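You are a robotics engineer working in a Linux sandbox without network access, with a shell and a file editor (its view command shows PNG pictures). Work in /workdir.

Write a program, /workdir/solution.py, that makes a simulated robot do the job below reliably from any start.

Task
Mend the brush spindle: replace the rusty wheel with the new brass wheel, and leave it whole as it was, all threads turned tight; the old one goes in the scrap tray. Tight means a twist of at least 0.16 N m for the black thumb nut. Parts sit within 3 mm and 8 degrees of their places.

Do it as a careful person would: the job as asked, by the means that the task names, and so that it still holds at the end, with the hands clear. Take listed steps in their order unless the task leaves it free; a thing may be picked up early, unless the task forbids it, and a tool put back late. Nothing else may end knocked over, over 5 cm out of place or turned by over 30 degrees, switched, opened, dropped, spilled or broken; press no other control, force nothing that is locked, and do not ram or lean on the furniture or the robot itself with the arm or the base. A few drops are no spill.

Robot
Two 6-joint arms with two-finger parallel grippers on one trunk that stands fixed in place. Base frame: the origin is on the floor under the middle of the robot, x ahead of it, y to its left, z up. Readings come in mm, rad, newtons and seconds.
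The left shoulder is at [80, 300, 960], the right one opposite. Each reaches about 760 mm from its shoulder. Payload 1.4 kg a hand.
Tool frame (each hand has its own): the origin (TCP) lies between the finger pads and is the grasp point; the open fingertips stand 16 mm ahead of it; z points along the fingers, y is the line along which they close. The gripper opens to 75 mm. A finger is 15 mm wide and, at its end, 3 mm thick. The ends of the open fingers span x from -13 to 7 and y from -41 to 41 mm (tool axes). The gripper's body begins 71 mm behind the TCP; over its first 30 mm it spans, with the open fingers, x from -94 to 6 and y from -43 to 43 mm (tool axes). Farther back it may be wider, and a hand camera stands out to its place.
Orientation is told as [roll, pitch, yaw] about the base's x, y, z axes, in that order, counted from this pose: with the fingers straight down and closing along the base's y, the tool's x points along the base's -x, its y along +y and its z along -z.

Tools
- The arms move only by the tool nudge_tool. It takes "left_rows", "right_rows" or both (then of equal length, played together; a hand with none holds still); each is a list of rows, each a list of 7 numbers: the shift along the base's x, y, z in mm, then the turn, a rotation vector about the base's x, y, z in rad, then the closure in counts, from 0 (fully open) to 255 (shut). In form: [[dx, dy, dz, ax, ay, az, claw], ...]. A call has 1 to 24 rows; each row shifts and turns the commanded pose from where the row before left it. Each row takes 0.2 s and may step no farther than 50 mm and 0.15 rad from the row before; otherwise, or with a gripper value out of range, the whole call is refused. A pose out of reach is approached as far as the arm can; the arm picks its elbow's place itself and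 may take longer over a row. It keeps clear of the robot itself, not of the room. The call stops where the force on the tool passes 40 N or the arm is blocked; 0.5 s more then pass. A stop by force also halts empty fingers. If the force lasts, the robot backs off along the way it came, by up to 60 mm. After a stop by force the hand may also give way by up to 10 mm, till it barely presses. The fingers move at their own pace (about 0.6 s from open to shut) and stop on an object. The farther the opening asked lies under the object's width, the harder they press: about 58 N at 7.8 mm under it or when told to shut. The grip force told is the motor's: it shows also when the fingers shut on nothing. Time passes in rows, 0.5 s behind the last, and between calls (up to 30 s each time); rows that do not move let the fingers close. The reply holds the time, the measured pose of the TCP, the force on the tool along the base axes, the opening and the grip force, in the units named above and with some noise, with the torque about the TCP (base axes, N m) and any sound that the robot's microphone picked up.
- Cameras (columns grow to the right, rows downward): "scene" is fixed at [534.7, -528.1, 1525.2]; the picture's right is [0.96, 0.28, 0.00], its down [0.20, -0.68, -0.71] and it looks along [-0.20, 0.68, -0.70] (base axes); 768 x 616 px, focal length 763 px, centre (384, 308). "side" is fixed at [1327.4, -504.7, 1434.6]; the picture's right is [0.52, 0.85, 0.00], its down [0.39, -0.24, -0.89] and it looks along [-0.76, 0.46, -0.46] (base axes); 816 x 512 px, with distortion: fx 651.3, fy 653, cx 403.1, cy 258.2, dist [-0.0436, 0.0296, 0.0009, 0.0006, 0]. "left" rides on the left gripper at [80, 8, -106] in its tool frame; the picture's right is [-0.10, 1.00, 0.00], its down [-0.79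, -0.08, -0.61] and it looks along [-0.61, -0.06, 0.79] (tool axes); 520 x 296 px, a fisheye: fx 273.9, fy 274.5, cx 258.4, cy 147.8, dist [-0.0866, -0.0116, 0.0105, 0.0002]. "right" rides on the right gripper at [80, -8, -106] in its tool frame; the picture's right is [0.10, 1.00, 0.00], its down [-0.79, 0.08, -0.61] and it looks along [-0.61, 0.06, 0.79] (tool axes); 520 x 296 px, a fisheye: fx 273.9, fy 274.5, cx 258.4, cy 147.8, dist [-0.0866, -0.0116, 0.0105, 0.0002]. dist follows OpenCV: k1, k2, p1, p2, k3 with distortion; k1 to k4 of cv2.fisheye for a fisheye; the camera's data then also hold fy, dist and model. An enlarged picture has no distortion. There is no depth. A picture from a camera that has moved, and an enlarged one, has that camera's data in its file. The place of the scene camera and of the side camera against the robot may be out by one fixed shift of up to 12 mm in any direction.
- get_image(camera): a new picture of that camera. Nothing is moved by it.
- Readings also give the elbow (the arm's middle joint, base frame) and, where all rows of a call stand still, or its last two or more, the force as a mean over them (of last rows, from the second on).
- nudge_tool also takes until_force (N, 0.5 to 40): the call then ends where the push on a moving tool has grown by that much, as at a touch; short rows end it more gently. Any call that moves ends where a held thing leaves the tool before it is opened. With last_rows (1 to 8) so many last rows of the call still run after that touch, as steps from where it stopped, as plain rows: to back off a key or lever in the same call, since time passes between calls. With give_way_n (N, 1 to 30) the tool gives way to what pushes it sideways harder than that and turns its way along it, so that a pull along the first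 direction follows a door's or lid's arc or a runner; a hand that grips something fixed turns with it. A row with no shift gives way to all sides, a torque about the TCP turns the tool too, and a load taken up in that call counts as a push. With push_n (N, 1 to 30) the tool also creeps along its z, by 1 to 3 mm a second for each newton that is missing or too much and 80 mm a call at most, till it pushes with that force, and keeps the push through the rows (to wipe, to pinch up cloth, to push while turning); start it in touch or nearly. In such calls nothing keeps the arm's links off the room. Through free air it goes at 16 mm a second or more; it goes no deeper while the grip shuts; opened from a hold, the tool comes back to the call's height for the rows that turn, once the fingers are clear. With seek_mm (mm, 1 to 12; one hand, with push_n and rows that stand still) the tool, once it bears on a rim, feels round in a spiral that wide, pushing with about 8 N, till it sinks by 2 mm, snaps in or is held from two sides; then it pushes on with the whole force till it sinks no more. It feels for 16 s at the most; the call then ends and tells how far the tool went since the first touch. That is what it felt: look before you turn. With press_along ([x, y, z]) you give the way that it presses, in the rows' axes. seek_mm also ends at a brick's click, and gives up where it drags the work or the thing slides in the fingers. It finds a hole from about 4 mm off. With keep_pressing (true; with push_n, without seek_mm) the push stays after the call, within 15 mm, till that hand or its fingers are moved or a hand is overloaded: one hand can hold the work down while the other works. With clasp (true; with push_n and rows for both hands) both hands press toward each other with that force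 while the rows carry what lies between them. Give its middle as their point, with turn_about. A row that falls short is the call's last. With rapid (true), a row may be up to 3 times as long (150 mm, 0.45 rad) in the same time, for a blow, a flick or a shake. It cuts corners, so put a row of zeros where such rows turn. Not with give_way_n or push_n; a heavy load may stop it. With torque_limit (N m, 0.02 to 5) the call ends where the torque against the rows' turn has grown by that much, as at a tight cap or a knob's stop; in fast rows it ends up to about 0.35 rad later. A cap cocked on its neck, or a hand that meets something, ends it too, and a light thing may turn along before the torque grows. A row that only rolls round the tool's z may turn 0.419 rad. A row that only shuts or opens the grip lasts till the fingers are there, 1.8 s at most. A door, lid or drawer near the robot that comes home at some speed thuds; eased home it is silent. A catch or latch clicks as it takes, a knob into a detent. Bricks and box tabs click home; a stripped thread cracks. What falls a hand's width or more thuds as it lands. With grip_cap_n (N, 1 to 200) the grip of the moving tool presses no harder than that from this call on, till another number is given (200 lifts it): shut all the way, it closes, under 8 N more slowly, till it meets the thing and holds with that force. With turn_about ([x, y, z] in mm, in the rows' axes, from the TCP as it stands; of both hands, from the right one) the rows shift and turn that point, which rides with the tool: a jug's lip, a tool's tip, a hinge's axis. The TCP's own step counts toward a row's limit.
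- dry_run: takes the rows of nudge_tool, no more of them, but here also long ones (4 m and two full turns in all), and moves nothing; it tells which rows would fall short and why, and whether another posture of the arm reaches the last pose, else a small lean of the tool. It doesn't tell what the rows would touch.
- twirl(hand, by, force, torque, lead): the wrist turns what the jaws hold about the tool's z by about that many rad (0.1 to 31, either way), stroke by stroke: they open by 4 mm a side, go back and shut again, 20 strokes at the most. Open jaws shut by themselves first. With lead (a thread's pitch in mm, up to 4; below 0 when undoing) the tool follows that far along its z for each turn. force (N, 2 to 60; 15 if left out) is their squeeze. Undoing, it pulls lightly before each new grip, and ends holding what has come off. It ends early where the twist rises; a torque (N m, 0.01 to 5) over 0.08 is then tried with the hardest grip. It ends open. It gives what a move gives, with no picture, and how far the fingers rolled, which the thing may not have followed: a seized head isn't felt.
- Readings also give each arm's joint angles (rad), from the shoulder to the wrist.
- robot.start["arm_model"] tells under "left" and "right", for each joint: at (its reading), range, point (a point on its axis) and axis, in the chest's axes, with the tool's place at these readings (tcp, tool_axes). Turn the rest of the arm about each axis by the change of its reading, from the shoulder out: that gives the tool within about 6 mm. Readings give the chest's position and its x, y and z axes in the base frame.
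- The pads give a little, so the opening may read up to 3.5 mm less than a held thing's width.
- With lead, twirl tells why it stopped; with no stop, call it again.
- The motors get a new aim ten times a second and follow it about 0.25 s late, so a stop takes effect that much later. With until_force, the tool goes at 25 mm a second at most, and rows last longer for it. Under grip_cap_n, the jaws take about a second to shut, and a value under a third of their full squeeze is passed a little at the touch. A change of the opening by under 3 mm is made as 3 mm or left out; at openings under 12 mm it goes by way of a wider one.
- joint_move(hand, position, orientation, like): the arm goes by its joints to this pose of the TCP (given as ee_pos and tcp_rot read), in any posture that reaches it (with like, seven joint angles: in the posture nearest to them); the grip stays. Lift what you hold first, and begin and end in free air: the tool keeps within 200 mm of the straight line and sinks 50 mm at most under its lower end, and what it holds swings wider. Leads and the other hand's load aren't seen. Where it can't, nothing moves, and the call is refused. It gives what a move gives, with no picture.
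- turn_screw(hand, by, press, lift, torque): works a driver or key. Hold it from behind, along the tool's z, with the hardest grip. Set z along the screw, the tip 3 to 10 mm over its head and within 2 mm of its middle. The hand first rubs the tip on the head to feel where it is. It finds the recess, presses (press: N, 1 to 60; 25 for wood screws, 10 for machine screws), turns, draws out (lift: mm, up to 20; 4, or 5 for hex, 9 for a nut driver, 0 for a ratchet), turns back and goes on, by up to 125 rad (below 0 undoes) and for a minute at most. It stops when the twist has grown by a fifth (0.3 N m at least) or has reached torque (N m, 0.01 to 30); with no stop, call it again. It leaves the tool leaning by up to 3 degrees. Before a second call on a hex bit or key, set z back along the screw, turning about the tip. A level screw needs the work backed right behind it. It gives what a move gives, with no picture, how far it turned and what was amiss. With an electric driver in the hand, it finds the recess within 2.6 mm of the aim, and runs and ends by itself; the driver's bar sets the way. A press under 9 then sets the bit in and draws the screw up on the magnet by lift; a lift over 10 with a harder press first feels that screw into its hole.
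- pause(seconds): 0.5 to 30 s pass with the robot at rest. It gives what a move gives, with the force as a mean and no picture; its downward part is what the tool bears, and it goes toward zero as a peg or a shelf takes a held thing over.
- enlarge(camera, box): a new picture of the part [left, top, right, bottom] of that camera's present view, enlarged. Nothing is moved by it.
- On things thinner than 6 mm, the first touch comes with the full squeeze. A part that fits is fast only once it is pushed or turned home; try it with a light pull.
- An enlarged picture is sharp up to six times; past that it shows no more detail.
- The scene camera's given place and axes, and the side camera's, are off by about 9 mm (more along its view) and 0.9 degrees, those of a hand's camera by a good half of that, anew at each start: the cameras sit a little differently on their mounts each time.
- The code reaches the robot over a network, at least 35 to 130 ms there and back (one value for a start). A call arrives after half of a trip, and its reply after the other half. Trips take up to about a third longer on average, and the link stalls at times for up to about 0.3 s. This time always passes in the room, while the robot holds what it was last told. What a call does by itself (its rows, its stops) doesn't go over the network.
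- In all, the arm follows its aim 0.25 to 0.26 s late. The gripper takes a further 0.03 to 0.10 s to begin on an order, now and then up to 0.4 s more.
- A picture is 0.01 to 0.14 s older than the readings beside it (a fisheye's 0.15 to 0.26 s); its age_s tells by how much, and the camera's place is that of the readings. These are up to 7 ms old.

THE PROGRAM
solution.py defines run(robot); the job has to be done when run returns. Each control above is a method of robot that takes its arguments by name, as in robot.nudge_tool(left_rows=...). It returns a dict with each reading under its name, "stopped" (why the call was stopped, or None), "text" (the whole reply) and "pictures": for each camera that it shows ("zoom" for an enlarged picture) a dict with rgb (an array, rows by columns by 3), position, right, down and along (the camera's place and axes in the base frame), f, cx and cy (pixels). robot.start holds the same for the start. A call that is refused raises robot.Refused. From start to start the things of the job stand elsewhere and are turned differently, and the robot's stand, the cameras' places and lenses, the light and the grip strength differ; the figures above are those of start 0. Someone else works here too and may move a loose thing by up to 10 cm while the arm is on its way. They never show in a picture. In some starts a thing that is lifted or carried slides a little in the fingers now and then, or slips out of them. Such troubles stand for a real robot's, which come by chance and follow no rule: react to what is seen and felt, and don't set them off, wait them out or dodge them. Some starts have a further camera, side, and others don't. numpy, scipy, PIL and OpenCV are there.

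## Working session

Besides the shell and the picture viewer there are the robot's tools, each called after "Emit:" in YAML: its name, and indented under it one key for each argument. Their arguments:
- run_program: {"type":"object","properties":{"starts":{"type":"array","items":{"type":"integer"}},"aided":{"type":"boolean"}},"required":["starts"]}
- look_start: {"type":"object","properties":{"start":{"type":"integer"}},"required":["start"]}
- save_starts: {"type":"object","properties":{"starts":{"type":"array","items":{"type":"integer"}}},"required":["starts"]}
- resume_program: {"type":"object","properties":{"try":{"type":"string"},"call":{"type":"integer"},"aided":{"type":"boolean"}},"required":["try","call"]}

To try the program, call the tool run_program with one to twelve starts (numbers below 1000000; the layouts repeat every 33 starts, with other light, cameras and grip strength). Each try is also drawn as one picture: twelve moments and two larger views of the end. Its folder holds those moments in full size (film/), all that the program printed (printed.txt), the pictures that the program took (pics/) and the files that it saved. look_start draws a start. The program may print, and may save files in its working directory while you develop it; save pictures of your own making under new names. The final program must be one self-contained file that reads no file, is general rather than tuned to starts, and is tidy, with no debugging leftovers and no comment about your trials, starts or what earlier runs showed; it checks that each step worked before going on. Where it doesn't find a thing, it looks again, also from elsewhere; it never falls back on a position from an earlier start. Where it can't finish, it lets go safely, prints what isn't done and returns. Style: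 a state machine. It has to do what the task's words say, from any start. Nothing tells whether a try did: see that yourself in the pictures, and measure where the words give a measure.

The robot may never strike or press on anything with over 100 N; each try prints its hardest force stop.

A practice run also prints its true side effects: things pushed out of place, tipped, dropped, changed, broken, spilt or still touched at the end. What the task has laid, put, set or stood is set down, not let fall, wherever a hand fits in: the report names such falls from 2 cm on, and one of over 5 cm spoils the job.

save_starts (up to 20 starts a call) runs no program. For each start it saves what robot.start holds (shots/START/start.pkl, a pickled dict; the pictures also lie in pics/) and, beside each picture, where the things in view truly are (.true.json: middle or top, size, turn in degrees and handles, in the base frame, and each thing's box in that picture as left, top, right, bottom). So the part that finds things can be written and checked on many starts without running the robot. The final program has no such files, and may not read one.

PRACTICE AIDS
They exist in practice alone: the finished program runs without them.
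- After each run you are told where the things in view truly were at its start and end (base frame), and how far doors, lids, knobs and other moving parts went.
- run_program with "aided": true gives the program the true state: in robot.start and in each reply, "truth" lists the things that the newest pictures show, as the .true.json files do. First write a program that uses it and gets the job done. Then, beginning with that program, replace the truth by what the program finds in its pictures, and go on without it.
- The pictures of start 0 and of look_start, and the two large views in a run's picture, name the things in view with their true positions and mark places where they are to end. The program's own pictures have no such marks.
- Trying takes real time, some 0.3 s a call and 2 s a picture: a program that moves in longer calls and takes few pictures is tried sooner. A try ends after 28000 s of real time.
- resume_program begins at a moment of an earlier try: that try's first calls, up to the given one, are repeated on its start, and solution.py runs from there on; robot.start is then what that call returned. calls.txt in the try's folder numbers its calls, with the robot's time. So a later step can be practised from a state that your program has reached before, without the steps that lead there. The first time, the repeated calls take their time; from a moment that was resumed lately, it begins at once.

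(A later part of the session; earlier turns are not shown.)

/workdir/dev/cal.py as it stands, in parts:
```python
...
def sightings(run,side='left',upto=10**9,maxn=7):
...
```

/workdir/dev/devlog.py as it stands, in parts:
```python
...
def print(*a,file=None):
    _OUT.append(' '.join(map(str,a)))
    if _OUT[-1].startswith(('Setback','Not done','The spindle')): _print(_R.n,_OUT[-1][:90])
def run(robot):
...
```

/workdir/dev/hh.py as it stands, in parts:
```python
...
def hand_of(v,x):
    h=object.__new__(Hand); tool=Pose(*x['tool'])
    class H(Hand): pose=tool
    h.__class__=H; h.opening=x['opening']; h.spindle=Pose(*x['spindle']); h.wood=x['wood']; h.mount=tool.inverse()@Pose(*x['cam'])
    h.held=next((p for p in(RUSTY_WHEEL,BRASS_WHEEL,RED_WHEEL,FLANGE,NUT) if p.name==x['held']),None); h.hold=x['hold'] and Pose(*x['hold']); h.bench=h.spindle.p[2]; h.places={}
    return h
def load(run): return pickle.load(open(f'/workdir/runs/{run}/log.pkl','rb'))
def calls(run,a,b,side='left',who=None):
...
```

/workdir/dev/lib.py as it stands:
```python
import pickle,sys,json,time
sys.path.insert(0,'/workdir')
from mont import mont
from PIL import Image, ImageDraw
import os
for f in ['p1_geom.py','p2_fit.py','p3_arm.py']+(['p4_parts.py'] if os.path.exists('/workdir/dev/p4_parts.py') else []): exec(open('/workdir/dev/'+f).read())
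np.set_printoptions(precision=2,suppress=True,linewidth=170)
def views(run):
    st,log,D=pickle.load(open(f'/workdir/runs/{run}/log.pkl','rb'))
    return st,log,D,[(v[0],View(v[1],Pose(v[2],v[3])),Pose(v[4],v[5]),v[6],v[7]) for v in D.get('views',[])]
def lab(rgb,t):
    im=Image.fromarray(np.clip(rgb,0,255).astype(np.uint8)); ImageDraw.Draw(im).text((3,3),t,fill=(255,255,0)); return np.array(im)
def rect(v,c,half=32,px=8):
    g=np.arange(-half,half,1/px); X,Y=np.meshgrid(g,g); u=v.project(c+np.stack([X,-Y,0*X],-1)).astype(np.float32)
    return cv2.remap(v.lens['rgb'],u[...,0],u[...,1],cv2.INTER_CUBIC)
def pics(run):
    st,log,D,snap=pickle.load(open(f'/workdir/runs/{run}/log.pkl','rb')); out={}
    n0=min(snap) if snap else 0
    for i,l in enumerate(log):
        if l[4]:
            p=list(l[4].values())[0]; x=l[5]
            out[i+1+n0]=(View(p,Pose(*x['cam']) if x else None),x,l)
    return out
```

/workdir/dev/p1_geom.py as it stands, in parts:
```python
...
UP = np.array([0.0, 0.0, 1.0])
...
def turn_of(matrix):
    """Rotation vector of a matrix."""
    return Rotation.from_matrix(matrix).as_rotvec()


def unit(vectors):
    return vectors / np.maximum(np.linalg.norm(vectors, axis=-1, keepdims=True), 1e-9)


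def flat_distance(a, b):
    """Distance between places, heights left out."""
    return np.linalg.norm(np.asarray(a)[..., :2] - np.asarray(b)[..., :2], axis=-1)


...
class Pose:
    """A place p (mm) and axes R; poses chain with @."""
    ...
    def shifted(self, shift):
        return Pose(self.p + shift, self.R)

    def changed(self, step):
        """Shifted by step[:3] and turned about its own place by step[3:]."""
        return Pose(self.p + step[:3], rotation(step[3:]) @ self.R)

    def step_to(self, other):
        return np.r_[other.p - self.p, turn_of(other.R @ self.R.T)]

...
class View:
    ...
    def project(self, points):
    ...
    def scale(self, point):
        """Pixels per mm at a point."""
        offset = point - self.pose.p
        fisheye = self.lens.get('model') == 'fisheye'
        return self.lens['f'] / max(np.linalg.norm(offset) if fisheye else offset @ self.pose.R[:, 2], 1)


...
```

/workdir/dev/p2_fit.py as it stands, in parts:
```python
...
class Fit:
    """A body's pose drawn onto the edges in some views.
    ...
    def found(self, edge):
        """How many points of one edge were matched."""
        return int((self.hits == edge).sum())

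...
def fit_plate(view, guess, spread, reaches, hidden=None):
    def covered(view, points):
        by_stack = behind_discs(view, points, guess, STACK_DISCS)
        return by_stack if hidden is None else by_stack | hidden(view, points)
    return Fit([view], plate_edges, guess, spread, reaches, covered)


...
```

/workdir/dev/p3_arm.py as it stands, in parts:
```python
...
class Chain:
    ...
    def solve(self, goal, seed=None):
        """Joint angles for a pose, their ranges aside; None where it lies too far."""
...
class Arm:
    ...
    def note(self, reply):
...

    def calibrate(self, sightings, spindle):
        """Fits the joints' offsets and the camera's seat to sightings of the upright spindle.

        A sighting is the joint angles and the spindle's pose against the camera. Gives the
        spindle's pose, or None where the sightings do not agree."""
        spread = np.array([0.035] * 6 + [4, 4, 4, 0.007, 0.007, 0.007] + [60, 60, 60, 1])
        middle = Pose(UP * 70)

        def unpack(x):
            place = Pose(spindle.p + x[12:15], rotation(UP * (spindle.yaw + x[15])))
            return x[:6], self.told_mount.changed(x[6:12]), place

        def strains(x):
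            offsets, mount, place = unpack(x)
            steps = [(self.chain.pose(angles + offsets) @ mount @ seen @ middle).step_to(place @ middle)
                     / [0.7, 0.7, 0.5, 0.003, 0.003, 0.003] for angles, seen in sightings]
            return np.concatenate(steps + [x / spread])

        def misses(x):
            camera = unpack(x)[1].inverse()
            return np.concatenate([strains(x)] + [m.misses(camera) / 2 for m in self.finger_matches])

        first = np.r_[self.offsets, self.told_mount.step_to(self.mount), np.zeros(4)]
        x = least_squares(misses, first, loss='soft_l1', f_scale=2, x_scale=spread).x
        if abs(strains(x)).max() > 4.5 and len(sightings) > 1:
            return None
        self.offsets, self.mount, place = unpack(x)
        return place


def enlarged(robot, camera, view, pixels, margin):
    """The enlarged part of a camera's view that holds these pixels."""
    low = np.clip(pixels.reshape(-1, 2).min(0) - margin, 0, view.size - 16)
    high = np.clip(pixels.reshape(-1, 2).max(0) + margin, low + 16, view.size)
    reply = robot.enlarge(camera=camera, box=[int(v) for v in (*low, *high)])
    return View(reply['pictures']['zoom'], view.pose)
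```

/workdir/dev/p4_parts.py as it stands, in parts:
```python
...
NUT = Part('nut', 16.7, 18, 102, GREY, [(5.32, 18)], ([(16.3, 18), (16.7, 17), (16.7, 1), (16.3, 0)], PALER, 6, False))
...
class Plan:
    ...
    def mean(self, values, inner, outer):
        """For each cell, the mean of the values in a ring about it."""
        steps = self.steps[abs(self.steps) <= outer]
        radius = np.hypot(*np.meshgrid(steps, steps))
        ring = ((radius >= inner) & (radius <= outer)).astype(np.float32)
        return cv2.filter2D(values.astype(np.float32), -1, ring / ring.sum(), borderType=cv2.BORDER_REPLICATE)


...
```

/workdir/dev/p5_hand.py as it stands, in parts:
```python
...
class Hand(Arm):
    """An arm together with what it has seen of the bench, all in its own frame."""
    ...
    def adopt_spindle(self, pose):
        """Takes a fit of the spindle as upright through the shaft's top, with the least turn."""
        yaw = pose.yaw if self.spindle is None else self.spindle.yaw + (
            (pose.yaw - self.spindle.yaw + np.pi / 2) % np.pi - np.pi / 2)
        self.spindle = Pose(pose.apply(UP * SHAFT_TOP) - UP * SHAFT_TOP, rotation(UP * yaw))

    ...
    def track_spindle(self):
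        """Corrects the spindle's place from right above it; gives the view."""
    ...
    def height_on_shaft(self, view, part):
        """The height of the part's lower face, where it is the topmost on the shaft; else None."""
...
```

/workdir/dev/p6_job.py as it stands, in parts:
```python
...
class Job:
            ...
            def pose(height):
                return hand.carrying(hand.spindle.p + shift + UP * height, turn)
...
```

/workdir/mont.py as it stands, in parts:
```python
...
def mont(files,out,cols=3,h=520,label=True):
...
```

```bash
cd /workdir/dev; python3 - <<'E'
exec(open('/workdir/dev/hh.py').read())
import collections
for s in (12,24,6,13,4,22):
    st,log,D,snap=load('015_start%d'%s)
    base=set(log[0][3]); k=0
    for i,l in enumerate(log):
        if l[0]=='nudge_tool':
            ex={a:b for a,b in l[3].items() if a not in base and not any(w in a for w in('mean force','joints allow'))}
            if ex and k<8: k+=1; print(s,i+1,l[1],str(ex)[:260])
print(base)
E
cat > /tmp/a.py <<'E'
import sys; __name__='x'; exec(open('/workdir/dev/cal.py').read())
src=open('/workdir/dev/p3_arm.py').read()
h,S,F=sightings('015_start22')
import types
code=src[src.index('    def calibrate'):src.index('def enlarged')].replace("        if abs(strains(x))","        print(strains(x)[:-16].reshape(-1,6),strains(x)[-16:])\n        if 0 and abs(strains(x))")
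import textwrap; exec(textwrap.dedent(code)); calibrate(h,[s[:2] for s in S],S[-1][2]); print(np.degrees(h.offsets),h.told_mount.step_to(h.mount))
E
python3 /tmp/a.py
```

```text
12 424 fetch {'left hand out of reach, approached as far as the arm can': "row 1 (row 1: the arm would meet the robot's body; short by 3.0 mm and 0.0 rad)"}
12 437 fetch {'left hand out of reach, approached as far as the arm can': "row 1 (row 1: the arm would meet the robot's body; short by 3.0 mm and 0.0 rad)"}
12 616 fetch {'left hand out of reach, approached as far as the arm can': "row 1 (row 1: the arm would meet the robot's body; short by 3.0 mm and 0.0 rad)"}
24 273 park {'left hand out of reach, approached as far as the arm can': "row 1 (row 1: the arm would meet the robot's body; short by 3.0 mm and 0.0 rad)"}
13 324 park {'heard': 'thud', 'stopped in row 5 (left hand)': 'the held thing left the tool; the commanded pose is now the measured one'}
{'left_ft_force', 'right_elbow', 'stopped', 'left_tcp_rot', 'left_moment', 'text', 'chest position', 'right_ft_force', 'left_joint angles', 'left_gripper_force', 'right_gripper_force', 'chest axes', 'left_opening', 'right_ee_pos', 'right_moment', "right joints allow a turn about the tool's z of", 'right_joint angles', 't', 'truth', 'right_tcp_rot', 'right_opening', 'left_elbow', 'left_ee_pos'}
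[[  0.03   0.83   0.14  -0.72  -0.16   0.58]
 [  0.31  -0.67  -0.18   0.21   0.29  -1.28]
 [  0.57  -0.99   0.62   0.46  -0.33   0.13]
 [ -0.24   0.4   -0.27  -0.27  -0.16   1.12]
 [-11.66   1.34 -16.4   -0.51   8.55   1.02]
 [  1.63   0.5    2.75   0.02  -1.13  -1.57]
 [  0.06  -1.58   0.07  -0.22  -0.87  -0.27]] [-0.22  0.09 -0.06  2.33  0.23  1.21 -0.99 -1.44  2.22  1.04  1.24  1.44 -0.23  0.1   0.21  0.05]
[-0.44  0.18 -0.12  4.68  0.46  2.43] [-3.95 -5.76  8.89  0.01  0.01  0.01]
```

```bash
cd /workdir/dev; cat > /tmp/a.py <<'E'
__name__='x'; exec(open('/workdir/dev/cal.py').read())
h,S,F=sightings('015_start22',maxn=14)
for s in S: print(s[0],s[2].p,np.degrees(turn_of(s[2].R)),np.degrees(s[2].lean).round(1),s[3:])
calls('015_start22',19,24)
st,log,D,snap=load('015_start22'); print(log[19][3]['text'][:700])
E
python3 /tmp/a.py
```

```text
[0.08 0.47 1.19 1.23 1.58 0.01] [570.42 265.   770.01] [ -6.08  -2.54 133.55] 5.2 (100, 1.0)
[0.21 0.54 1.27 1.07 1.74 0.8 ] [537.24 260.01 733.31] [  0.76   0.16 133.89] 0.6 (153, 1.0)
[-0.04  0.53  1.3   1.06  1.39 -0.85] [536.89 262.12 747.63] [ -0.24   0.16 135.47] 0.2 (116, 1.0)
[ 0.07  0.01  2.06  0.52  1.55 -0.05] [533.69 262.42 749.3 ] [  0.02   0.   135.66] 0.0 (104, 0.9904761904761905)
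[ 0.08  0.81  0.87  1.31  1.56 -0.05] [544.95 261.67 758.63] [ -1.69  -0.92 135.7 ] 1.5 (97, 1.0)
[0.22 0.73 1.   1.23 1.8  1.33] [525.8  262.   725.31] [  3.39   0.77 133.88] 2.7 (139, 1.0)
[-0.05  0.76  0.97  1.28  1.34 -1.32] [549.06 260.36 738.7 ] [ -2.51  -0.28 133.44] 2.0 (97, 1.0)
[ 0.08  0.38  1.46  1.    1.56 -0.04] [534.4  262.51 743.74] [ -0.26  -0.26 135.36] 0.3 (100, 1.0)
[0.2  0.54 1.29 1.07 1.73 0.75] [532.74 265.   746.31] [  0.07  -0.28 136.1 ] 0.2 (152, 1.0)
[-0.04  0.53  1.29  1.07  1.39 -0.85] [533.65 263.96 748.05] [ -0.04   0.11 135.79] 0.1 (117, 1.0)
[ 0.07  0.02  2.05  0.53  1.56 -0.05] [532.52 262.57 748.73] [ -0.09  -0.09 135.44] 0.1 (104, 1.0)
[ 0.08  0.82  0.87  1.32  1.56 -0.05] [544.59 261.95 760.3 ] [ -1.78  -0.89 135.68] 1.6 (97, 1.0)
[0.22 0.74 0.97 1.25 1.81 1.33] [527.69 261.89 726.75] [  3.17   0.41 133.39] 2.5 (139, 1.0)
[-0.05  0.78  0.95  1.29  1.35 -1.32] [547.7  259.65 736.81] [ -2.22   0.05 133.43] 1.8 (97, 1.0)
19 dry_run every row is in reach
20 5 [98.87 -7.76 -1.74  0.03  0.42 -0.  ] -> [511.1, 266.2, 928.3] [-0. -8. -7.] F [-7.0, 1.2, -3.6] op 74.9  
21 enlarge 
22 dry_run every row is in reach
23 10 [ 14.97 -74.28   0.97  -0.06  -0.15   1.24] -> [528.4, 191.2, 934.0] [ -7. -15.  66.] F [-6.1, 1.6, -1.1] op 74.9  
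24 enlarge 
t: 16.1
left_ee_pos: [511.1, 266.2, 928.3]
left_tcp_rot: [-0.003, -0.141, -0.126]
left_ft_force: [-7.0, 1.2, -3.6]
left_moment: [-0.05, -0.03, -0.02]
left_opening: 74.9
left_gripper_force: 0.1
left_joint angles: [0.075, 0.815, 0.0, 0.873, 1.314, 1.56, -0.049]
left_elbow: [271.0, 284.0, 1141.1]
right_ee_pos: [280.4, -300.7, 999.7]
right_tcp_rot: [0.002, -0.103, 0.0]
right_ft_force: [1.5, 0.2, 0.1]
right_moment: [-0.02, -0.04, 0.0]
right_opening: 74.9
right_gripper_force: 0.1
right_joint angles: [-0.003, -0.12, 0.0, 1.848, 1.311, 1.569, -0.005]
right_elbow: [48.1, -299.9, 1221.9]
left joints allow a turn about the tool's z of: [2.094, -2.094]
chest position: [-0.1, 0.0, 960.1]
chest axes: [[1.
```

```bash
cd /workdir/runs; tail -48 015_start24/trace.txt | grep -v " track 9" | cut -c1-190; cd ../dev; cat > /tmp/a.py <<'E'
exec(open('/workdir/dev/hh.py').read())
ims=[]
for run,ns in(('015_start24',(846,951,982)),('015_start6',(85,128,829)),('015_start4',(119,877))):
  P=pics(run)
  for n in ns:
    v,x,l=P[n]; h=hand_of(v,x); h.look=lambda *a:v
    try: h.track_spindle()
    except Setback as e: print(e)
    T=x['truth']['black thumb nut']; print(run,n,T['centre'],h.height_on_shaft(v,NUT))
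    for z in(102,105,108):
        f=Fit([v],NUT.edges,h.spindle.shifted(UP*z),[.1,.1,4,.002,.002,0],(2.5,1.5,.8,.5),h.hidden,.4); g=Fit([v],NUT.edges,h.spindle.shifted(UP*z),[1,1,4,.002,.002,0],(2.5,1.5,.8,.5),h.hidden,.4)
        print('     ',z,f.found(0),f.found(1),f.pose.p-h.spindle.p,'|',g.found(0),g.found(1),g.pose.p-h.spindle.p)
    ims.append(lab(v.lens['rgb'],run[4:]+' %d'%n))
mont(ims,'/tmp/m.png',4,380)
E
python3 /tmp/a.py
```

```text
   762 down nut 1.3 [-0.95  0.39 -1.87] 8.95
== 762 t=748 start_thread ['brass', 'red', 'flange'] nut [([374.0, 156.0, 868.0], -80.0, 0)]
   763 started 0.09 [  0.5    0.33 109.79]
   771 pull 0.61 -14.62 8.95
== 773 t=761 tighten ['brass', 'red', 'flange', 'nut'] None [([374.0, 156.0, 867.0], 103.0, 0)]
   776 track 114 1.0 [ 0.08 -0.44 -0.09] [0.06 0.08 0.13]
   785 stroke 108.81 [0.04 0.02 0.03] [  1.13   1.1  112.12]
   789 track 116 1.0 [-0.3 -0.4  0.1] [0.06 0.07 0.13]
   801 stroke 108.22 [0.05 0.05 0.01] [  0.73   1.57 113.11]
   805 track 121 1.0 [0.06 0.82 0.08] [0.06 0.07 0.13]
   814 stroke 107.38 [0.06 0.03 0.06] [  0.55  -0.07 111.47]
   818 track 111 1.0 [ 0.13 -0.68 -0.34] [0.07 0.08 0.13]
   826 stroke 106.68 [0.1  0.05 0.01] [  0.42   0.92 111.44]
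   830 track 119 1.0 [1.02 1.24 0.53] [0.06 0.07 0.12]
   842 stroke 105.98 [0.01 0.01 0.03] [ -1.    -1.15 110.69]
   846 track 114 1.0 [-2.28  0.39 -0.75] [0.07 0.09 0.16]
Setback: the nut is not on the shaft
== 846 t=871 recover ['brass', 'red', 'flange', 'nut'] None [([374.0, 156.0, 864.0], -66.0, 0)]
   854 track 61 1.0 [ 1.26 -1.22  0.07] [0.26 0.2  0.35]
== 854 t=880 tighten ['brass', 'red', 'flange', 'nut'] None [([374.0, 156.0, 864.0], -66.0, 0)]
   857 track 117 1.0 [-1.78  1.81 -0.05] [0.07 0.08 0.15]
   874 stroke 105.08 [0.05 0.05 0.06] [  0.16  -1.   108.94]
   878 track 115 1.0 [ 0.42 -1.21  0.34] [0.06 0.07 0.13]
   889 stroke 104.38 [0.12 0.04 0.06] [ -0.02  -0.21 107.24]
   893 track 121 1.0 [-0.3  -0.41 -0.12] [0.06 0.07 0.12]
   903 stroke 103.65 [0.06 0.08 0.03] [ -0.32   0.25 108.06]
   907 track 119 1.0 [1.31 0.5  0.11] [0.07 0.08 0.13]
   931 stroke 102.52 [ 0.06  0.08  0.05  0.03  0.04  0.06  0.04  0.08  0.03  0.08  0.05  0.02  0.09  0.03 -0.01] [ -0.98  -1.07 106.19]
   935 track 120 1.0 [-0.91  0.17 -0.09] [0.06 0.07 0.13]
   948 stroke 102.12 [0.04 0.13 0.29 0.49 0.22 0.46] [  4.02  -2.   108.97]
== 949 t=1003 finish ['brass', 'red', 'flange', 'nut'] None [([374.0, 156.0, 860.0], -106.0, 0)]
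   951 track 60 1.0 [ 0.82 -0.93 -0.14] [0.26 0.2  0.35]
   951 final None
Setback: the nut is not on its seat
== 951 t=1005 recover ['brass', 'red', 'flange', 'nut'] None [([374.0, 156.0, 860.0], -106.0, 0)]
   959 track 61 1.0 [ 1.21 -1.87  0.36] [0.27 0.2  0.35]
== 959 t=1012 tighten ['brass', 'red', 'flange', 'nut'] None [([374.0, 156.0, 860.0], -106.0, 0)]
   962 track 117 1.0 [-1.52  2.08  0.28] [0.06 0.08 0.15]
   979 stroke 101.89 [0.44 0.47 0.19 0.54] [  4.48  -2.   106.85]
== 980 t=1036 finish ['brass', 'red', 'flange', 'nut'] None [([377.0, 156.0, 860.0], -109.0, 0)]
   982 track 5 0.08 [ 0.84 -0.73  0.52] [1.28 0.88 1.53]
Setback: the spindle is not where it was
== 982 t=1038 recover ['brass', 'red', 'flange', 'nut'] None [([377.0, 156.0, 860.0], -109.0, 0)]
   990 track 62 1.0 [ 0.88 -1.56  0.06] [0.25 0.2  0.35]
== 990 t=1044 finish ['brass', 'red', 'flange', 'nut'] None [([377.0, 156.0, 860.0], -109.0, 0)]
   992 track 61 1.0 [-0.04 -0.39 -0.07] [0.26 0.21 0.37]
   992 final 101.7
The spindle is mended and the rusty wheel lies in the scrap tray.
    track 114 1.0 [-2.28  0.39 -0.75] [0.07 0.09 0.16]
015_start24 846 [374.0, 156.0, 864.0] None
      102 15 18 [  0.01  -0.   105.03] | 48 25 [  0.85  -0.49 105.32]
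      105 16 20 [  0.01  -0.01 105.23] | 48 25 [  0.8   -0.58 105.43]
      108 17 20 [  0.01  -0.01 105.37] | 48 26 [  0.74  -0.69 105.54]
    track 60 1.0 [ 0.82 -0.93 -0.14] [0.26 0.2  0.35]
015_start24 951 [374.0, 156.0, 860.0] None
      102 20 23 [  0.     0.01 101.54] | 48 25 [ -0.1    0.81 101.95]
      105 22 24 [  0.     0.01 101.63] | 48 25 [ -0.29   0.9  102.21]
      108 2 14 [ -0.    -0.   105.24] | 2 15 [ -0.31   0.09 105.69]
    track 5 0.08 [ 0.84 -0.73  0.52] [1.28 0.88 1.53]
the spindle is not where it was
015_start24 982 [377.0, 156.0, 860.0] 106.52021858502337
      102 6 23 [  0.    -0.   104.19] | 5 23 [ -0.11  -0.18 104.3 ]
      105 40 25 [  0.01   0.01 106.48] | 48 29 [  0.5   -0.   105.95]
      108 41 25 [  0.01   0.01 106.52] | 48 31 [  0.21   0.22 106.38]
    track 90 0.88 [-1.22 -0.82 -0.22] [0.08 0.09 0.14]
015_start6 85 [481.0, 120.0, 863.0] None
      102 2 17 [ -0.     0.   100.97] | 2 15 [ -0.03   0.07 101.1 ]
      105 19 17 [  0.01  -0.01 105.19] | 46 22 [  0.59  -0.39 105.25]
      108 2 18 [  0.01  -0.   108.66] | 2 18 [  0.35  -0.12 108.81]
    track 102 0.97 [-0.74  0.22 -0.49] [0.09 0.1  0.15]
015_start6 128 [481.0, 120.0, 866.0] None
      102 0 17 [ 0.    0.   99.92] | 0 15 [  0.06   0.16 100.16]
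      105 21 20 [  0.01  -0.01 106.87] | 48 18 [  0.53  -0.43 106.81]
      108 21 19 [  0.01  -0.01 106.91] | 48 19 [  0.57  -0.32 106.92]
    track 117 0.98 [-2.23  0.37  0.42] [0.08 0.1  0.15]
015_start6 829 [482.0, 120.0, 862.0] None
      102 22 21 [  0.01  -0.   103.31] | 48 26 [  0.69  -0.3  103.26]
      105 22 21 [  0.01  -0.   103.33] | 48 26 [  0.63  -0.41 103.37]
      108 1 10 [ -0.01   0.   107.08] | 1 13 [ -0.11   0.05 107.17]
    track 95 1.0 [ 0.2  -0.67  0.23] [0.06 0.08 0.13]
015_start4 119 [516.0, 226.0, 866.0] None
      102 0 21 [-0.    0.   99.58] | 0 19 [-0.11  0.16 99.72]
      105 48 11 [ -0.03   0.   107.52] | 48 15 [ -0.1   -0.12 107.42]
      108 48 11 [ -0.03   0.01 107.52] | 48 14 [ -0.07  -0.01 107.51]
    track 100 1.0 [-1.49  0.4  -0.33] [0.08 0.1  0.15]
015_start4 877 [516.0, 226.0, 864.0] None
      102 25 23 [  0.01  -0.   104.91] | 48 25 [  0.62  -0.28 105.02]
      105 24 24 [  0.01  -0.   104.95] | 48 25 [  0.59  -0.37 105.09]
      108 1 27 [ -0.     0.   108.46] | 1 25 [  0.01   0.05 108.43]
```

View /tmp/m.png

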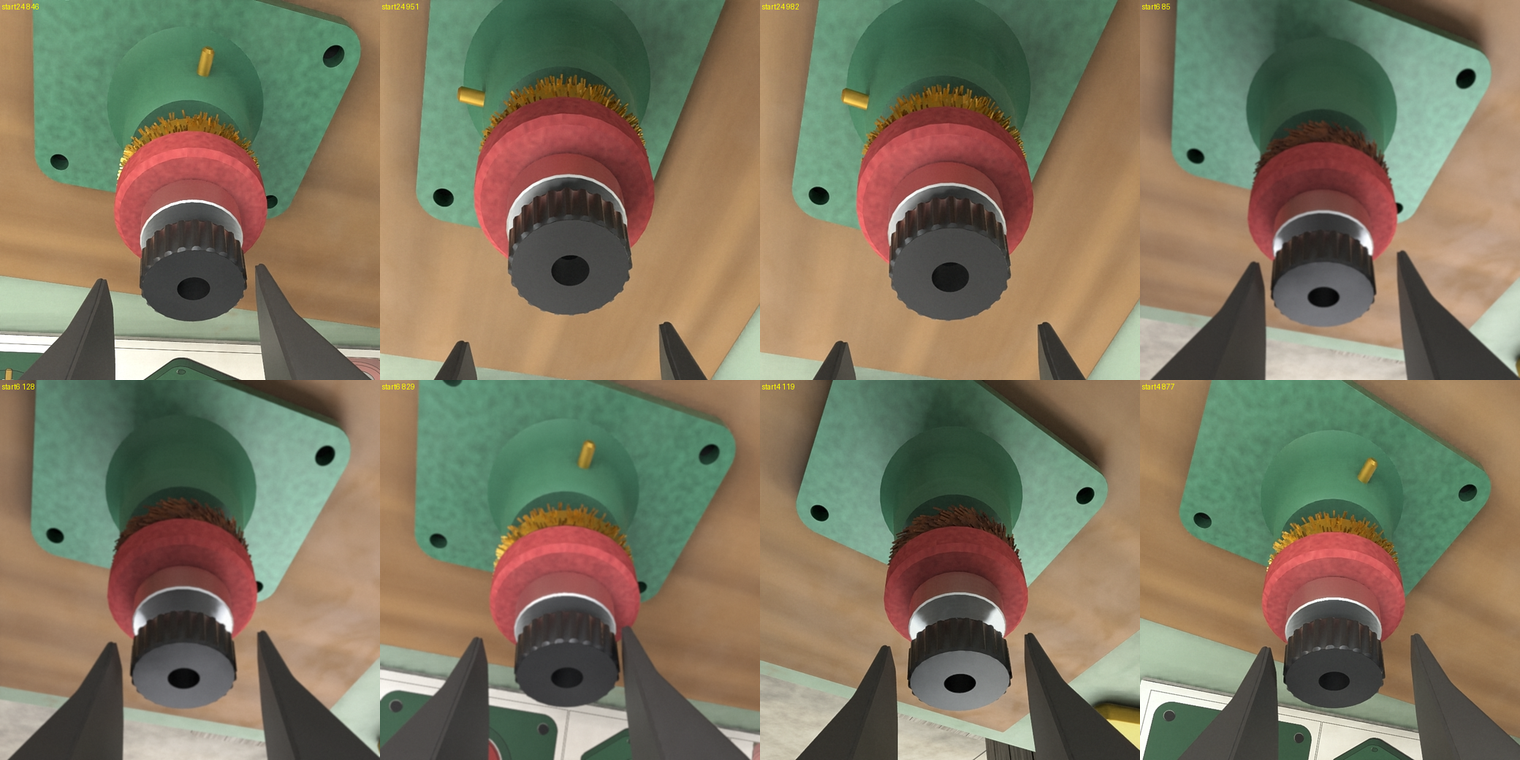

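```bash
cd /workdir/runs; grep -h "over\|down\|touch\|put\|pull" 015_start24/trace.txt 015_start6/trace.txt 015_start4/trace.txt | cut -c1-70 | paste - - | column -t -s$'\t' | cut -c1-150; grep -h "stroke 10[12]" 015_start6/trace.txt 015_start4/trace.txt | cut -c1-170; cd ../dev; cat > /tmp/a.py <<'E'
exec(open('/workdir/dev/hh.py').read())
ims=[]
for run in('015_start24','015_start6','015_start4'):
  P=pics(run)
  for n,(v,x,l) in P.items():
    if x and 'track_spindle' in x['by'] and 'mount' in x['by'] and x['held']:
      h=hand_of(v,x); c=v.project(h.spindle.p+UP*107).astype(int); s=int(v.scale(h.spindle.p+UP*107)*14)
      im=np.pad(v.lens['rgb'],((200,200),(200,200),(0,0)))[c[1]+200-s:c[1]+200+s,c[0]+200-s:c[0]+200+s]
      ims.append(lab(cv2.resize(im,(240,240),interpolation=cv2.INTER_CUBIC),'%s %d %.1f'%(run[9:],n,s/14)))
mont(ims,'/tmp/m.png',6,240)
E
python3 /tmp/a.py
```

```text
   52 stroke 102.18 -0.05 [ -0.32  -0.46 108.4 ]
   879 stroke 102.96 [-0.05 -0.02  0.06  0.02  0.02  0.03  0.04 -0.04  0.01  0.02  0.02  0.06  0.09 -0.01  0.01] [ -0.18  -0.31 107.98]
   899 stroke 102.29 [-0.01  0.02  0.1   0.16  0.31  0.56  0.4 ] [  2.75  -2.14 107.42]
   56 stroke 101.54 -0.01 [ -0.75  -1.09 108.91]
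   64 stroke 102.46 -0.02 [ -0.14   0.34 105.49]
   960 stroke 102.82 [ 0.03  0.05  0.02  0.09  0.07  0.07  0.04  0.1   0.04  0.07  0.04 -0.01  0.06  0.07  0.06] [ -1.76  -1.83 106.69]
   975 stroke 102.15 [0.04 0.02 0.16 0.29 0.35 0.22] [  0.35  -2.9  106.71]bash: column: command not found
```

View /tmp/m.png

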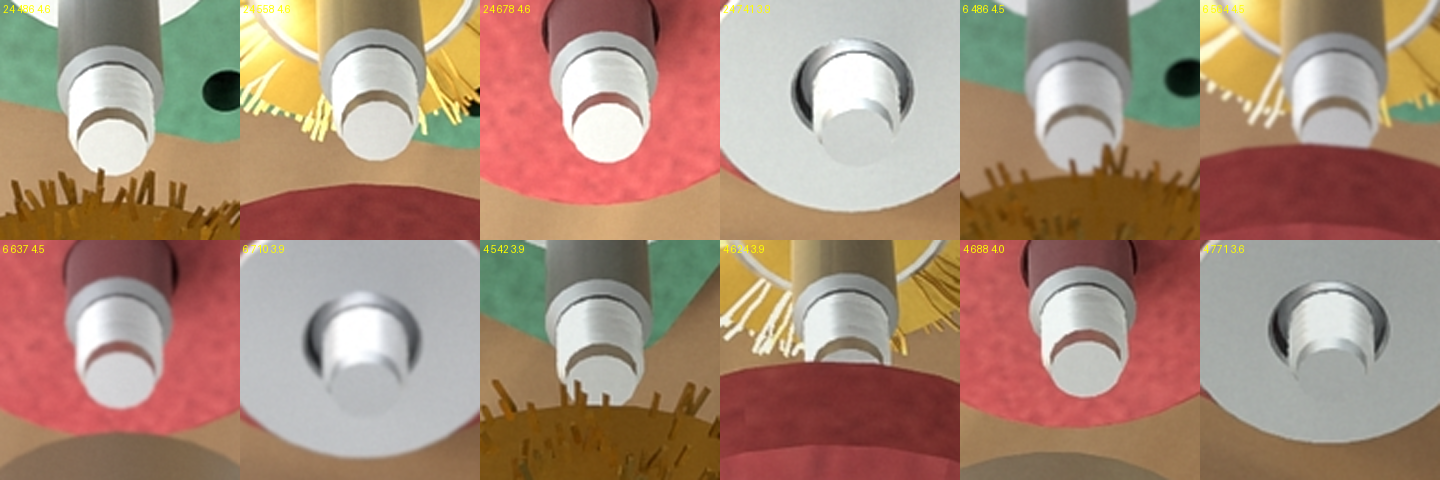

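```bash
cd /workdir/runs; for s in 24 6 4; do grep -h "over\|down\|pull" 015_start$s/trace.txt | cut -c1-70 | paste - - ; done; cd ../dev; cat > /tmp/a.py <<'E'
exec(open('/workdir/dev/hh.py').read())
trace=lambda *a:None
for run in('015_start24','015_start6','015_start4','015_start13','015_start12'):
  P=pics(run); out={}
  for n,(v,x,l) in P.items():
    if x and 'track_spindle' in x['by'] and not x['held'] and l[1] in('unscrew','tighten','finish'):
      h0=hand_of(v,x); ztrue=x['truth']['black thumb nut']['centre'][2]-758.4
      for tp in(0.002,0.006,0.015):
        f=fit_plate(v,h0.spindle,[3,3,2,tp,tp,.03],(4,2,1,.7),h0.hidden); h=hand_of(v,x); h.adopt_spindle(f.pose)
        g=max([Fit([v],NUT.edges,h.spindle.shifted(UP*z),[1,1,4,.002,.002,0],(2.5,1.5,.8,.5),h.hidden,.4) for z in(102,105,108)],key=lambda f:f.count)
        if f.share<.6: continue
        a=unit((h.spindle.p-v.pose.p)*[1,1,0]); d=g.pose.p-h.spindle.p; sl=flat_distance(g.pose.p,v.pose.p)/(v.pose.p[2]-g.pose.p[2]-18)
        out.setdefault((tp,f.count>70),[]).append((d@np.cross(UP,a),d@a,d[2]+d@a/sl-ztrue))
  for k,o in sorted(out.items(),key=lambda e:e[0][::-1]): o=np.array(o); print(run,k,len(o),'side,along,height mean',o.mean(0),'sd',o.std(0))
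E
python3 /tmp/a.py
```

```text
   155 pull 4.93 -3.05 3.24	   502 over [ 0.66 -1.2   3.56]
   523 down brass wheel -1.4 [-0.3   1.    1.11] 8.78	   574 over [-0.13 -0.35  0.56]
   582 down red wheel 22.3 [ -0.01   1.15 -22.59] 9.5	   594 over [ 0.56 -0.45  0.9 ]
   602 down red wheel 22.1 [  0.85   1.52 -21.39] 9.41	   613 over [-0.33 -0.51 -0.05]
   630 down red wheel -1.2 [-0.55  1.51  0.77] 10	   693 over [ 0.03  0.29 -0.29]
   705 down flange -0.7 [0.01 1.04 0.38] 9.01	   757 over [-0.38  0.16  0.48]
   762 down nut 1.3 [-0.95  0.39 -1.87] 8.95	   771 pull 0.61 -14.62 8.95
== 846 t=871 recover ['brass', 'red', 'flange', 'nut'] None [([374.0, 	== 951 t=1005 recover ['brass', 'red', 'flange', 'nut'] None [([374.0,
== 982 t=1038 recover ['brass', 'red', 'flange', 'nut'] None [([377.0,	
== 85 t=114 recover ['rusty', 'red', 'flange', 'nut'] None [([481.0, 1	== 128 t=184 recover ['rusty', 'red', 'flange', 'nut'] None [([481.0, 
   183 pull 1.19 -8.74 2.56	   200 pull 6.01 -1.77 2.56
   498 over [ 0.47 -0.25  1.75]	   520 down brass wheel -0.5 [-0.14 -1.74 -0.18] 2.34
   577 over [0.38 1.32 0.24]	   594 down red wheel -0.3 [ 0.4   0.43 -0.39] 3.42
   649 over [ 0.3  -1.29  2.49]	   660 down flange 0.4 [ 0.46 -1.1  -0.5 ] 1.93
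   722 over [ 0.11  0.63 -0.54]	   727 down nut 1.3 [-0.04 -0.41 -2.15] -1.58
   730 pull 0.6 -4.34 -1.58	== 829 t=929 recover ['brass', 'red', 'flange', 'nut'] None [([482.0, 
== 119 t=181 recover ['rusty', 'red', 'flange', 'nut'] None [([516.0, 	   165 pull 3.41 2.68 4.44
   556 over [-0.49 -0.13 -0.44]	   578 down brass wheel -1.0 [ 0.33 -0.89  0.32] 4.8
   639 over [ 0.18 -0.28  1.83]	   655 down red wheel -1.0 [ 1.08 -0.33  0.18] 4.96
   703 over [0.47 0.1  1.65]	   714 down flange -0.7 [ 0.45  0.57 -0.12] 3.46
   786 over [ 0.21 -0.29  1.13]	   791 down nut 1.6 [ 0.42  0.4  -2.28] 3.63
   799 over [ 0.72  1.77 -0.21]	   805 down nut 1.1 [ 1.07 -0.41 -1.83] 3.63
   811 pull 0.36 -9.07 3.63	== 877 t=954 recover ['brass', 'red', 'flange', 'nut'] None [([516.0, 
015_start24 (0.002, False) 2 side,along,height mean [ 0.48 -0.42 -0.09] sd [0.19 0.04 0.13]
015_start24 (0.006, False) 2 side,along,height mean [ 0.42 -0.51  0.02] sd [0.16 0.16 0.1 ]
015_start24 (0.015, False) 2 side,along,height mean [ 0.21 -0.41  0.28] sd [0.05 0.   0.02]
015_start24 (0.002, True) 24 side,along,height mean [-0.2  -0.19 -0.45] sd [0.28 0.12 0.42]
015_start24 (0.006, True) 24 side,along,height mean [-0.07 -0.14 -0.23] sd [0.11 0.12 0.34]
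015_start24 (0.015, True) 24 side,along,height mean [-0.01 -0.12 -0.06] sd [0.05 0.1  0.31]
015_start6 (0.002, False) 1 side,along,height mean [-0.1   0.01  0.65] sd [0. 0. 0.]
015_start6 (0.006, False) 1 side,along,height mean [-0.11  0.14  0.7 ] sd [0. 0. 0.]
015_start6 (0.015, False) 1 side,along,height mean [-0.15  0.18  0.81] sd [0. 0. 0.]
015_start6 (0.002, True) 24 side,along,height mean [0.07 0.19 0.02] sd [0.28 0.11 0.39]
015_start6 (0.006, True) 24 side,along,height mean [0.19 0.18 0.11] sd [0.21 0.13 0.37]
015_start6 (0.015, True) 24 side,along,height mean [0.33 0.2  0.24] sd [0.13 0.14 0.35]
015_start4 (0.002, True) 24 side,along,height mean [-0.06 -0.05 -0.2 ] sd [0.16 0.19 0.32]
015_start4 (0.006, True) 24 side,along,height mean [ 0.05 -0.05 -0.13] sd [0.08 0.17 0.32]
015_start4 (0.015, True) 24 side,along,height mean [ 0.11 -0.04 -0.07] sd [0.07 0.18 0.31]
015_start13 (0.002, True) 11 side,along,height mean [ 0.11  0.22 -0.08] sd [0.08 0.08 0.29]
015_start13 (0.006, True) 11 side,along,height mean [0.12 0.24 0.01] sd [0.06 0.09 0.3 ]
015_start13 (0.015, True) 11 side,along,height mean [0.16 0.25 0.17] sd [0.09 0.09 0.31]
015_start12 (0.002, True) 11 side,along,height mean [-0.04  0.01 -0.37] sd [0.08 0.09 0.28]
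015_start12 (0.006, True) 11 side,along,height mean [ 0.05  0.   -0.25] sd [0.04 0.08 0.27]
015_start12 (0.015, True) 11 side,along,height mean [ 0.08  0.07 -0.13] sd [0.03 0.08 0.26]
```

```bash
cd /workdir/dev; cat >> hh.py <<'E'
def joints(run,side='left'):
    """per nudge: n, tag, rows, commanded joints, read joints, aim, reading"""
    st,log,D,snap=load(run)
    class R: start=st
    h=Hand(R,side); aim=h.reading; out=[]
    for i,l in enumerate(log):
        if side+'_ee_pos' in l[3]: h.note(l[3])
        if l[0]=='nudge_tool' and side+'_rows' in l[2]:
            for r in l[2][side+'_rows']: aim=aim.changed(np.array(r[:6]))
            if l[3]['stopped']: aim=h.reading
            out.append((i+1,l[1],len(l[2][side+'_rows']),h.chain.solve(aim,h.angles),h.angles,aim,h.reading))
        if l[0]=='joint_move' and l[2]['hand']==side: aim=Pose(l[2]['position'],aim.R)
    return out
E
python3 - <<'E'
exec(open('/workdir/dev/hh.py').read())
J=joints('015_start24'); last=None
for n,tag,k,c,q,aim,rd in J:
    if 556<=n<=603: print(n,k,'read',rd.p,'lag',rd.p-aim.p,'defl',(c-q)*1e3,'dq',(q-last)*1e3)
    last=q
for run in ('015_start24','015_start6','015_start4','015_start13','015_start12'):
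    J=[j for j in joints(run) if j[0]<270 and j[3] is not None]; d=np.array([j[3]-j[4] for j in J])[1:]*1e3; dq=np.diff([j[4] for j in J],axis=0)*1e3
    print(run,'+',np.array([np.median(d[dq[:,k]>6,k]) for k in range(6)]),'-',np.array([np.median(d[dq[:,k]<-6,k]) for k in range(6)]),'sd',np.array([np.std(d[dq[:,k]>6,k]) for k in range(6)]))
E
```

```text
556 11 read [250.1  91.4 911.9] lag [ 0.24 -0.85  4.04] defl [ -1.63  -4.94  22.05 -24.09  -0.33   0.45] dq [   1.63 -167.95 -253.12  428.06    0.33   -0.45]
557 7 read [374.7 157.5 916.3] lag [ 0.38 -2.12  6.01] defl [ -6.14   6.5   15.83 -15.81  -2.4   -0.99] dq [-403.39  219.46 -274.56   43.54   13.19    8.54]
560 1 read [374.7 158.1 915. ] lag [ 0.23 -3.71  7.71] defl [-11.13   3.96  26.14 -26.15  -4.67  -5.08] dq [-1.46  5.56 -2.07  2.52  0.62  1.44]
561 1 read [376.1 159.5 914.2] lag [ 1.5  -4.15  9.91] defl [-11.29   4.03  34.97 -31.96  -5.87  -5.69] dq [-5.38  1.44  1.46 -4.93 -0.6  -2.31]
562 1 read [374.1 160.6 910.7] lag [ 0.25 -4.03  9.41] defl [-13.18   5.66  31.01 -32.77  -7.82  -8.1 ] dq [-0.38 -0.87 15.23 -9.35  0.59  1.53]
563 1 read [374.8 160.9 908.8] lag [ 0.54 -4.07 10.51] defl [-13.52   6.84  34.03 -36.06  -9.    -7.87] dq [-1.63  2.7   4.29 -8.01 -0.39 -1.58]
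564 1 read [373.9 161.3 905. ] lag [-0.31 -3.83  9.71] defl [-14.54   9.98  26.75 -31.63 -10.37  -8.3 ] dq [  0.03  -0.03  15.59 -15.56   0.01   0.03]
565 1 read [375.8 161.8 902.7] lag [ 1.16 -3.28 10.41] defl [ -9.57   7.96  32.37 -34.16  -5.87  -4.84] dq [-5.96  7.17  0.04 -8.   -5.86 -3.86]
566 1 read [374.2 162.4 898.7] lag [ 0.31 -2.3   9.41] defl [ -8.27  10.4   25.2  -30.82  -6.1   -3.65] dq [  0.84  -0.38  16.93 -14.6    1.28   0.8 ]
567 1 read [375.1 162.3 895.8] lag [ 1.05 -1.7   9.51] defl [ -5.67  10.87  25.03 -29.31  -5.27  -1.25] dq [ -0.85   4.5    6.15 -12.66  -0.28  -0.81]
568 1 read [374.9 160.9 892.4] lag [ 1.28 -2.47  9.11] defl [ -7.84   7.71  27.65 -30.15  -6.2   -1.52] dq [ 4.42  6.93  4.96 -9.91  1.61  2.35]
569 1 read [374.6 161.6 890.1] lag [ 1.32 -2.03  9.81] defl [ -5.8    9.24  28.7  -33.    -3.81   1.11] dq [-2.4   0.7   8.61 -9.23 -2.49 -2.34]
570 1 read [374.5 161.2 886.3] lag [ 1.42 -2.26  9.01] defl [ -6.56   7.88  27.28 -30.38  -3.82   3.01] dq [  1.67   4.76   9.59 -14.41   0.93  -0.32]
571 1 read [373.9 161.8 884. ] lag [ 1.01 -1.77  9.71] defl [ -5.21  11.    26.22 -32.71  -2.46   3.82] dq [-1.37  0.08  9.52 -9.55 -0.87  0.62]
572 1 read [374.1 160.2 880.8] lag [ 1.07 -3.13  9.2 ] defl [ -9.13   8.21  27.89 -31.86  -5.96  -6.19] dq [  4.66   7.19   3.91 -11.06   4.39  11.41]
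573 1 read [374.2 160.9 879.8] lag [ 1.2 -3.2  9.7] defl [ -8.22   6.64  32.28 -36.93  -4.29  -7.42] dq [-2.82  2.37  0.97 -1.29 -2.48 -2.78]
574 1 read [374.1 161.8 878.1] lag [ 1.2  -2.64  9.5 ] defl [ -5.47   6.48  31.81 -37.39  -1.24  -5.82] dq [-3.13  0.65  6.29 -6.89 -2.84 -4.04]
575 1 read [373.9 161.5 874.9] lag [ 1.   -2.94  9.3 ] defl [ -6.7    7.71  29.42 -35.21  -1.9   -6.74] dq [  1.96   2.34  10.52 -14.96   1.89  -0.02]
576 1 read [374.  161.2 871.2] lag [ 1.1  -3.24  8.6 ] defl [ -7.01   6.15  28.7  -33.17  -1.47  -7.94] dq [  0.66   5.97   7.72 -13.69   0.13   0.64]
577 1 read [373.7 162.  868.4] lag [ 0.8  -2.44  8.8 ] defl [ -4.99   7.05  28.54 -36.13  -0.65  -6.84] dq [-1.67  3.63  7.02 -8.68 -0.24 -1.65]
578 1 read [373.8 161.3 865.3] lag [ 0.9  -3.12  8.7 ] defl [ -8.63  10.43  23.42 -29.16  -4.62  -6.47] dq [  4.03   0.67  12.72 -19.65   4.49  -0.89]
579 1 read [373.8 160.9 865. ] lag [ 0.9  -3.52 11.4 ] defl [ -9.31  14.66  29.44 -39.05  -4.26  -8.13] dq [ 0.07  1.98 -1.48  0.62 -1.52  2.01]
580 1 read [374.  160.9 864.2] lag [ 1.13 -3.72 13.6 ] defl [ -9.23  20.01  31.72 -43.7   -3.73  -8.85] dq [-0.78  0.23  3.19 -5.36 -1.05  0.23]
581 1 read [373.8 160.5 864. ] lag [ 0.93 -4.12 16.4 ] defl [-10.54  26.48  35.08 -51.71  -3.6   -8.34] dq [ 1.32  0.22  0.56 -0.79 -0.14 -0.67]
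582 1 read [373.7 160.5 864.3] lag [ 0.83 -4.12  9.8 ] defl [-10.66  15.46  21.21 -26.83  -3.63  -8.46] dq [ 0.12 -0.77 -0.24  1.01  0.02  0.12]
583 5 read [374.6 159.2 896.8] lag [ 0.25 -2.11  3.25] defl [ -5.93  -5.2   20.44 -20.71  -2.45  -4.16] dq [  2.99 -28.95 -98.69 137.61   2.1    2.83]
585 1 read [375.8 159.6 896.4] lag [ 0.82 -2.98  5.85] defl [ -7.87  -4.49  30.32 -30.36  -3.38  -4.98] dq [-2.05  1.1   0.29 -4.46  0.44 -1.98]
586 1 read [374.7 160.4 893.9] lag [-0.18 -3.19  6.35] defl [ -9.79  -2.29  29.63 -33.78  -3.86  -5.77] dq [-0.73 -1.22 11.94 -9.73 -0.1  -0.73]
587 1 read [375.4 159.8 891.1] lag [ 0.   -4.33  6.55] defl [-12.95   1.82  24.94 -26.5   -5.4   -8.83] dq [  0.97  -0.61  12.67 -20.07   1.01   2.  ]
588 1 read [375.8 161.3 889.2] lag [ 0.35 -3.77  7.65] defl [-11.33   4.88  25.5  -28.15  -5.38  -6.61] dq [-4.34  1.27  6.24 -7.58 -0.91 -4.24]
589 1 read [376.1 161.2 888. ] lag [ 0.87 -3.88  9.45] defl [-11.25   8.92  27.63 -30.4   -5.65  -5.9 ] dq [-0.15  0.83  3.98 -6.81 -0.14 -0.12]
590 1 read [375.1 161.8 884.1] lag [ 0.28 -3.37  8.55] defl [-11.04   6.28  27.63 -33.02  -6.57  -5.94] dq [-0.19  7.59  6.03 -5.61  0.58  0.7 ]
591 1 read [375.9 161.  881.4] lag [ 0.95 -3.91  8.61] defl [-11.95   5.9   28.4  -30.88  -6.81  -4.62] dq [  1.09   4.59   5.3  -12.9   -0.34  -0.86]
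592 1 read [375.9 161.2 880.7] lag [ 1.33 -3.96  9.41] defl [-11.92   6.44  31.11 -33.42  -7.61  -5.49] dq [-0.56  0.65  2.08 -2.71  0.3   1.41]
593 1 read [375.3 161.5 879.2] lag [ 1.13 -3.79  9.41] defl [-12.02   8.18  28.81 -32.14  -8.16  -5.33] dq [-0.07 -0.42  6.9  -6.48 -0.01 -0.07]
594 1 read [374.6 161.9 877.7] lag [ 0.49 -3.35  9.41] defl [-11.93  11.71  24.1  -30.22  -8.68  -4.97] dq [-0.21 -0.85  7.49 -6.65 -0.04 -0.2 ]
595 1 read [374.7 161.7 874.7] lag [ 0.43 -3.43  9.41] defl [-12.53  11.04  25.12 -31.85  -9.44  -5.26] dq [ 0.45  6.42  4.05 -8.47  0.2   0.42]
596 1 read [374.1 161.7 871.7] lag [-0.19 -3.42  9.41] defl [-13.59  13.44  21.98 -31.16  -9.82  -4.07] dq [  0.76   2.26   9.75 -12.03  -0.26  -1.21]
597 1 read [375.5 162.2 868.6] lag [ 0.88 -2.86  9.31] defl [ -8.78   9.05  27.76 -34.88  -5.41  -3.17] dq [-5.36 10.18 -0.71 -7.22 -4.96 -0.38]
598 1 read [374.7 162.6 865.7] lag [ 0.26 -2.22  9.41] defl [ -7.17  13.29  22.52 -32.89  -4.09  -3.39] dq [ -0.18  -0.49  13.21 -14.71   0.06   0.83]
599 1 read [374.7 162.2 864.7] lag [ 0.2  -2.22 11.41] defl [ -4.65  18.32  24.42 -38.21   1.8   -1.17] dq [-0.88  0.53  3.58 -5.92 -4.49 -1.81]
600 1 read [374.4 161.2 863.9] lag [-0.14 -3.05 13.61] defl [ -7.71  22.62  28.13 -45.52   0.14  -3.91] dq [ 4.85  1.56  1.39 -3.12  4.79  3.76]
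601 1 read [373.9 160.4 863.8] lag [-0.64 -3.85 16.51] defl [ -9.76  27.78  33.78 -56.73   1.4   -4.37] dq [ 2.73  0.54 -0.33  0.8   0.2   0.7 ]
602 1 read [374.  160.1 863.1] lag [-0.54 -4.15  8.71] defl [ -9.47  13.8   18.9  -27.96   3.46  -4.09] dq [-0.29  1.89  0.4  -2.2  -2.06 -0.28]
603 5 read [375.5 158.6 896.2] lag [-0.03 -2.68  2.69] defl [ -5.47  -3.94  16.5  -16.04   2.69  -2.61] dq [  3.17 -32.96 -95.59 132.45   2.43   1.1 ]
015_start24 + [-1.14  6.43  2.21  3.23 -5.85  4.46] - [-4.61  4.89 -4.35 -6.45 -3.53 -5.51] sd [2.56 3.86 6.86 3.37 5.75 4.75]
015_start6 + [ 0.81 -4.24  4.09  0.64  4.62  5.02] - [-4.49  1.99  6.51 -3.39 -3.   -3.55] sd [3.57 8.22 9.81 9.15 5.17 6.06]
015_start4 + [ 0.61 14.43 -9.4   1.71  0.24  5.79] - [-2.85  7.19 -5.76 -4.56 -2.73 -0.13] sd [2.41 6.8  8.72 6.2  4.27 3.63]
015_start13 + [  1.11  12.98 -13.25   6.08  -1.66   4.98] - [ -2.33  10.71 -19.73   0.08  -5.02  -5.59] sd [ 1.52  7.42 10.48  8.6   4.73  6.71]
015_start12 + [-2.53  6.01 -5.61  4.1  -6.13  2.44] - [ -6.08   4.64 -11.12  -5.82  -5.04  -7.25] sd [ 2.81  5.26  6.68 10.25  5.26  6.61]
```

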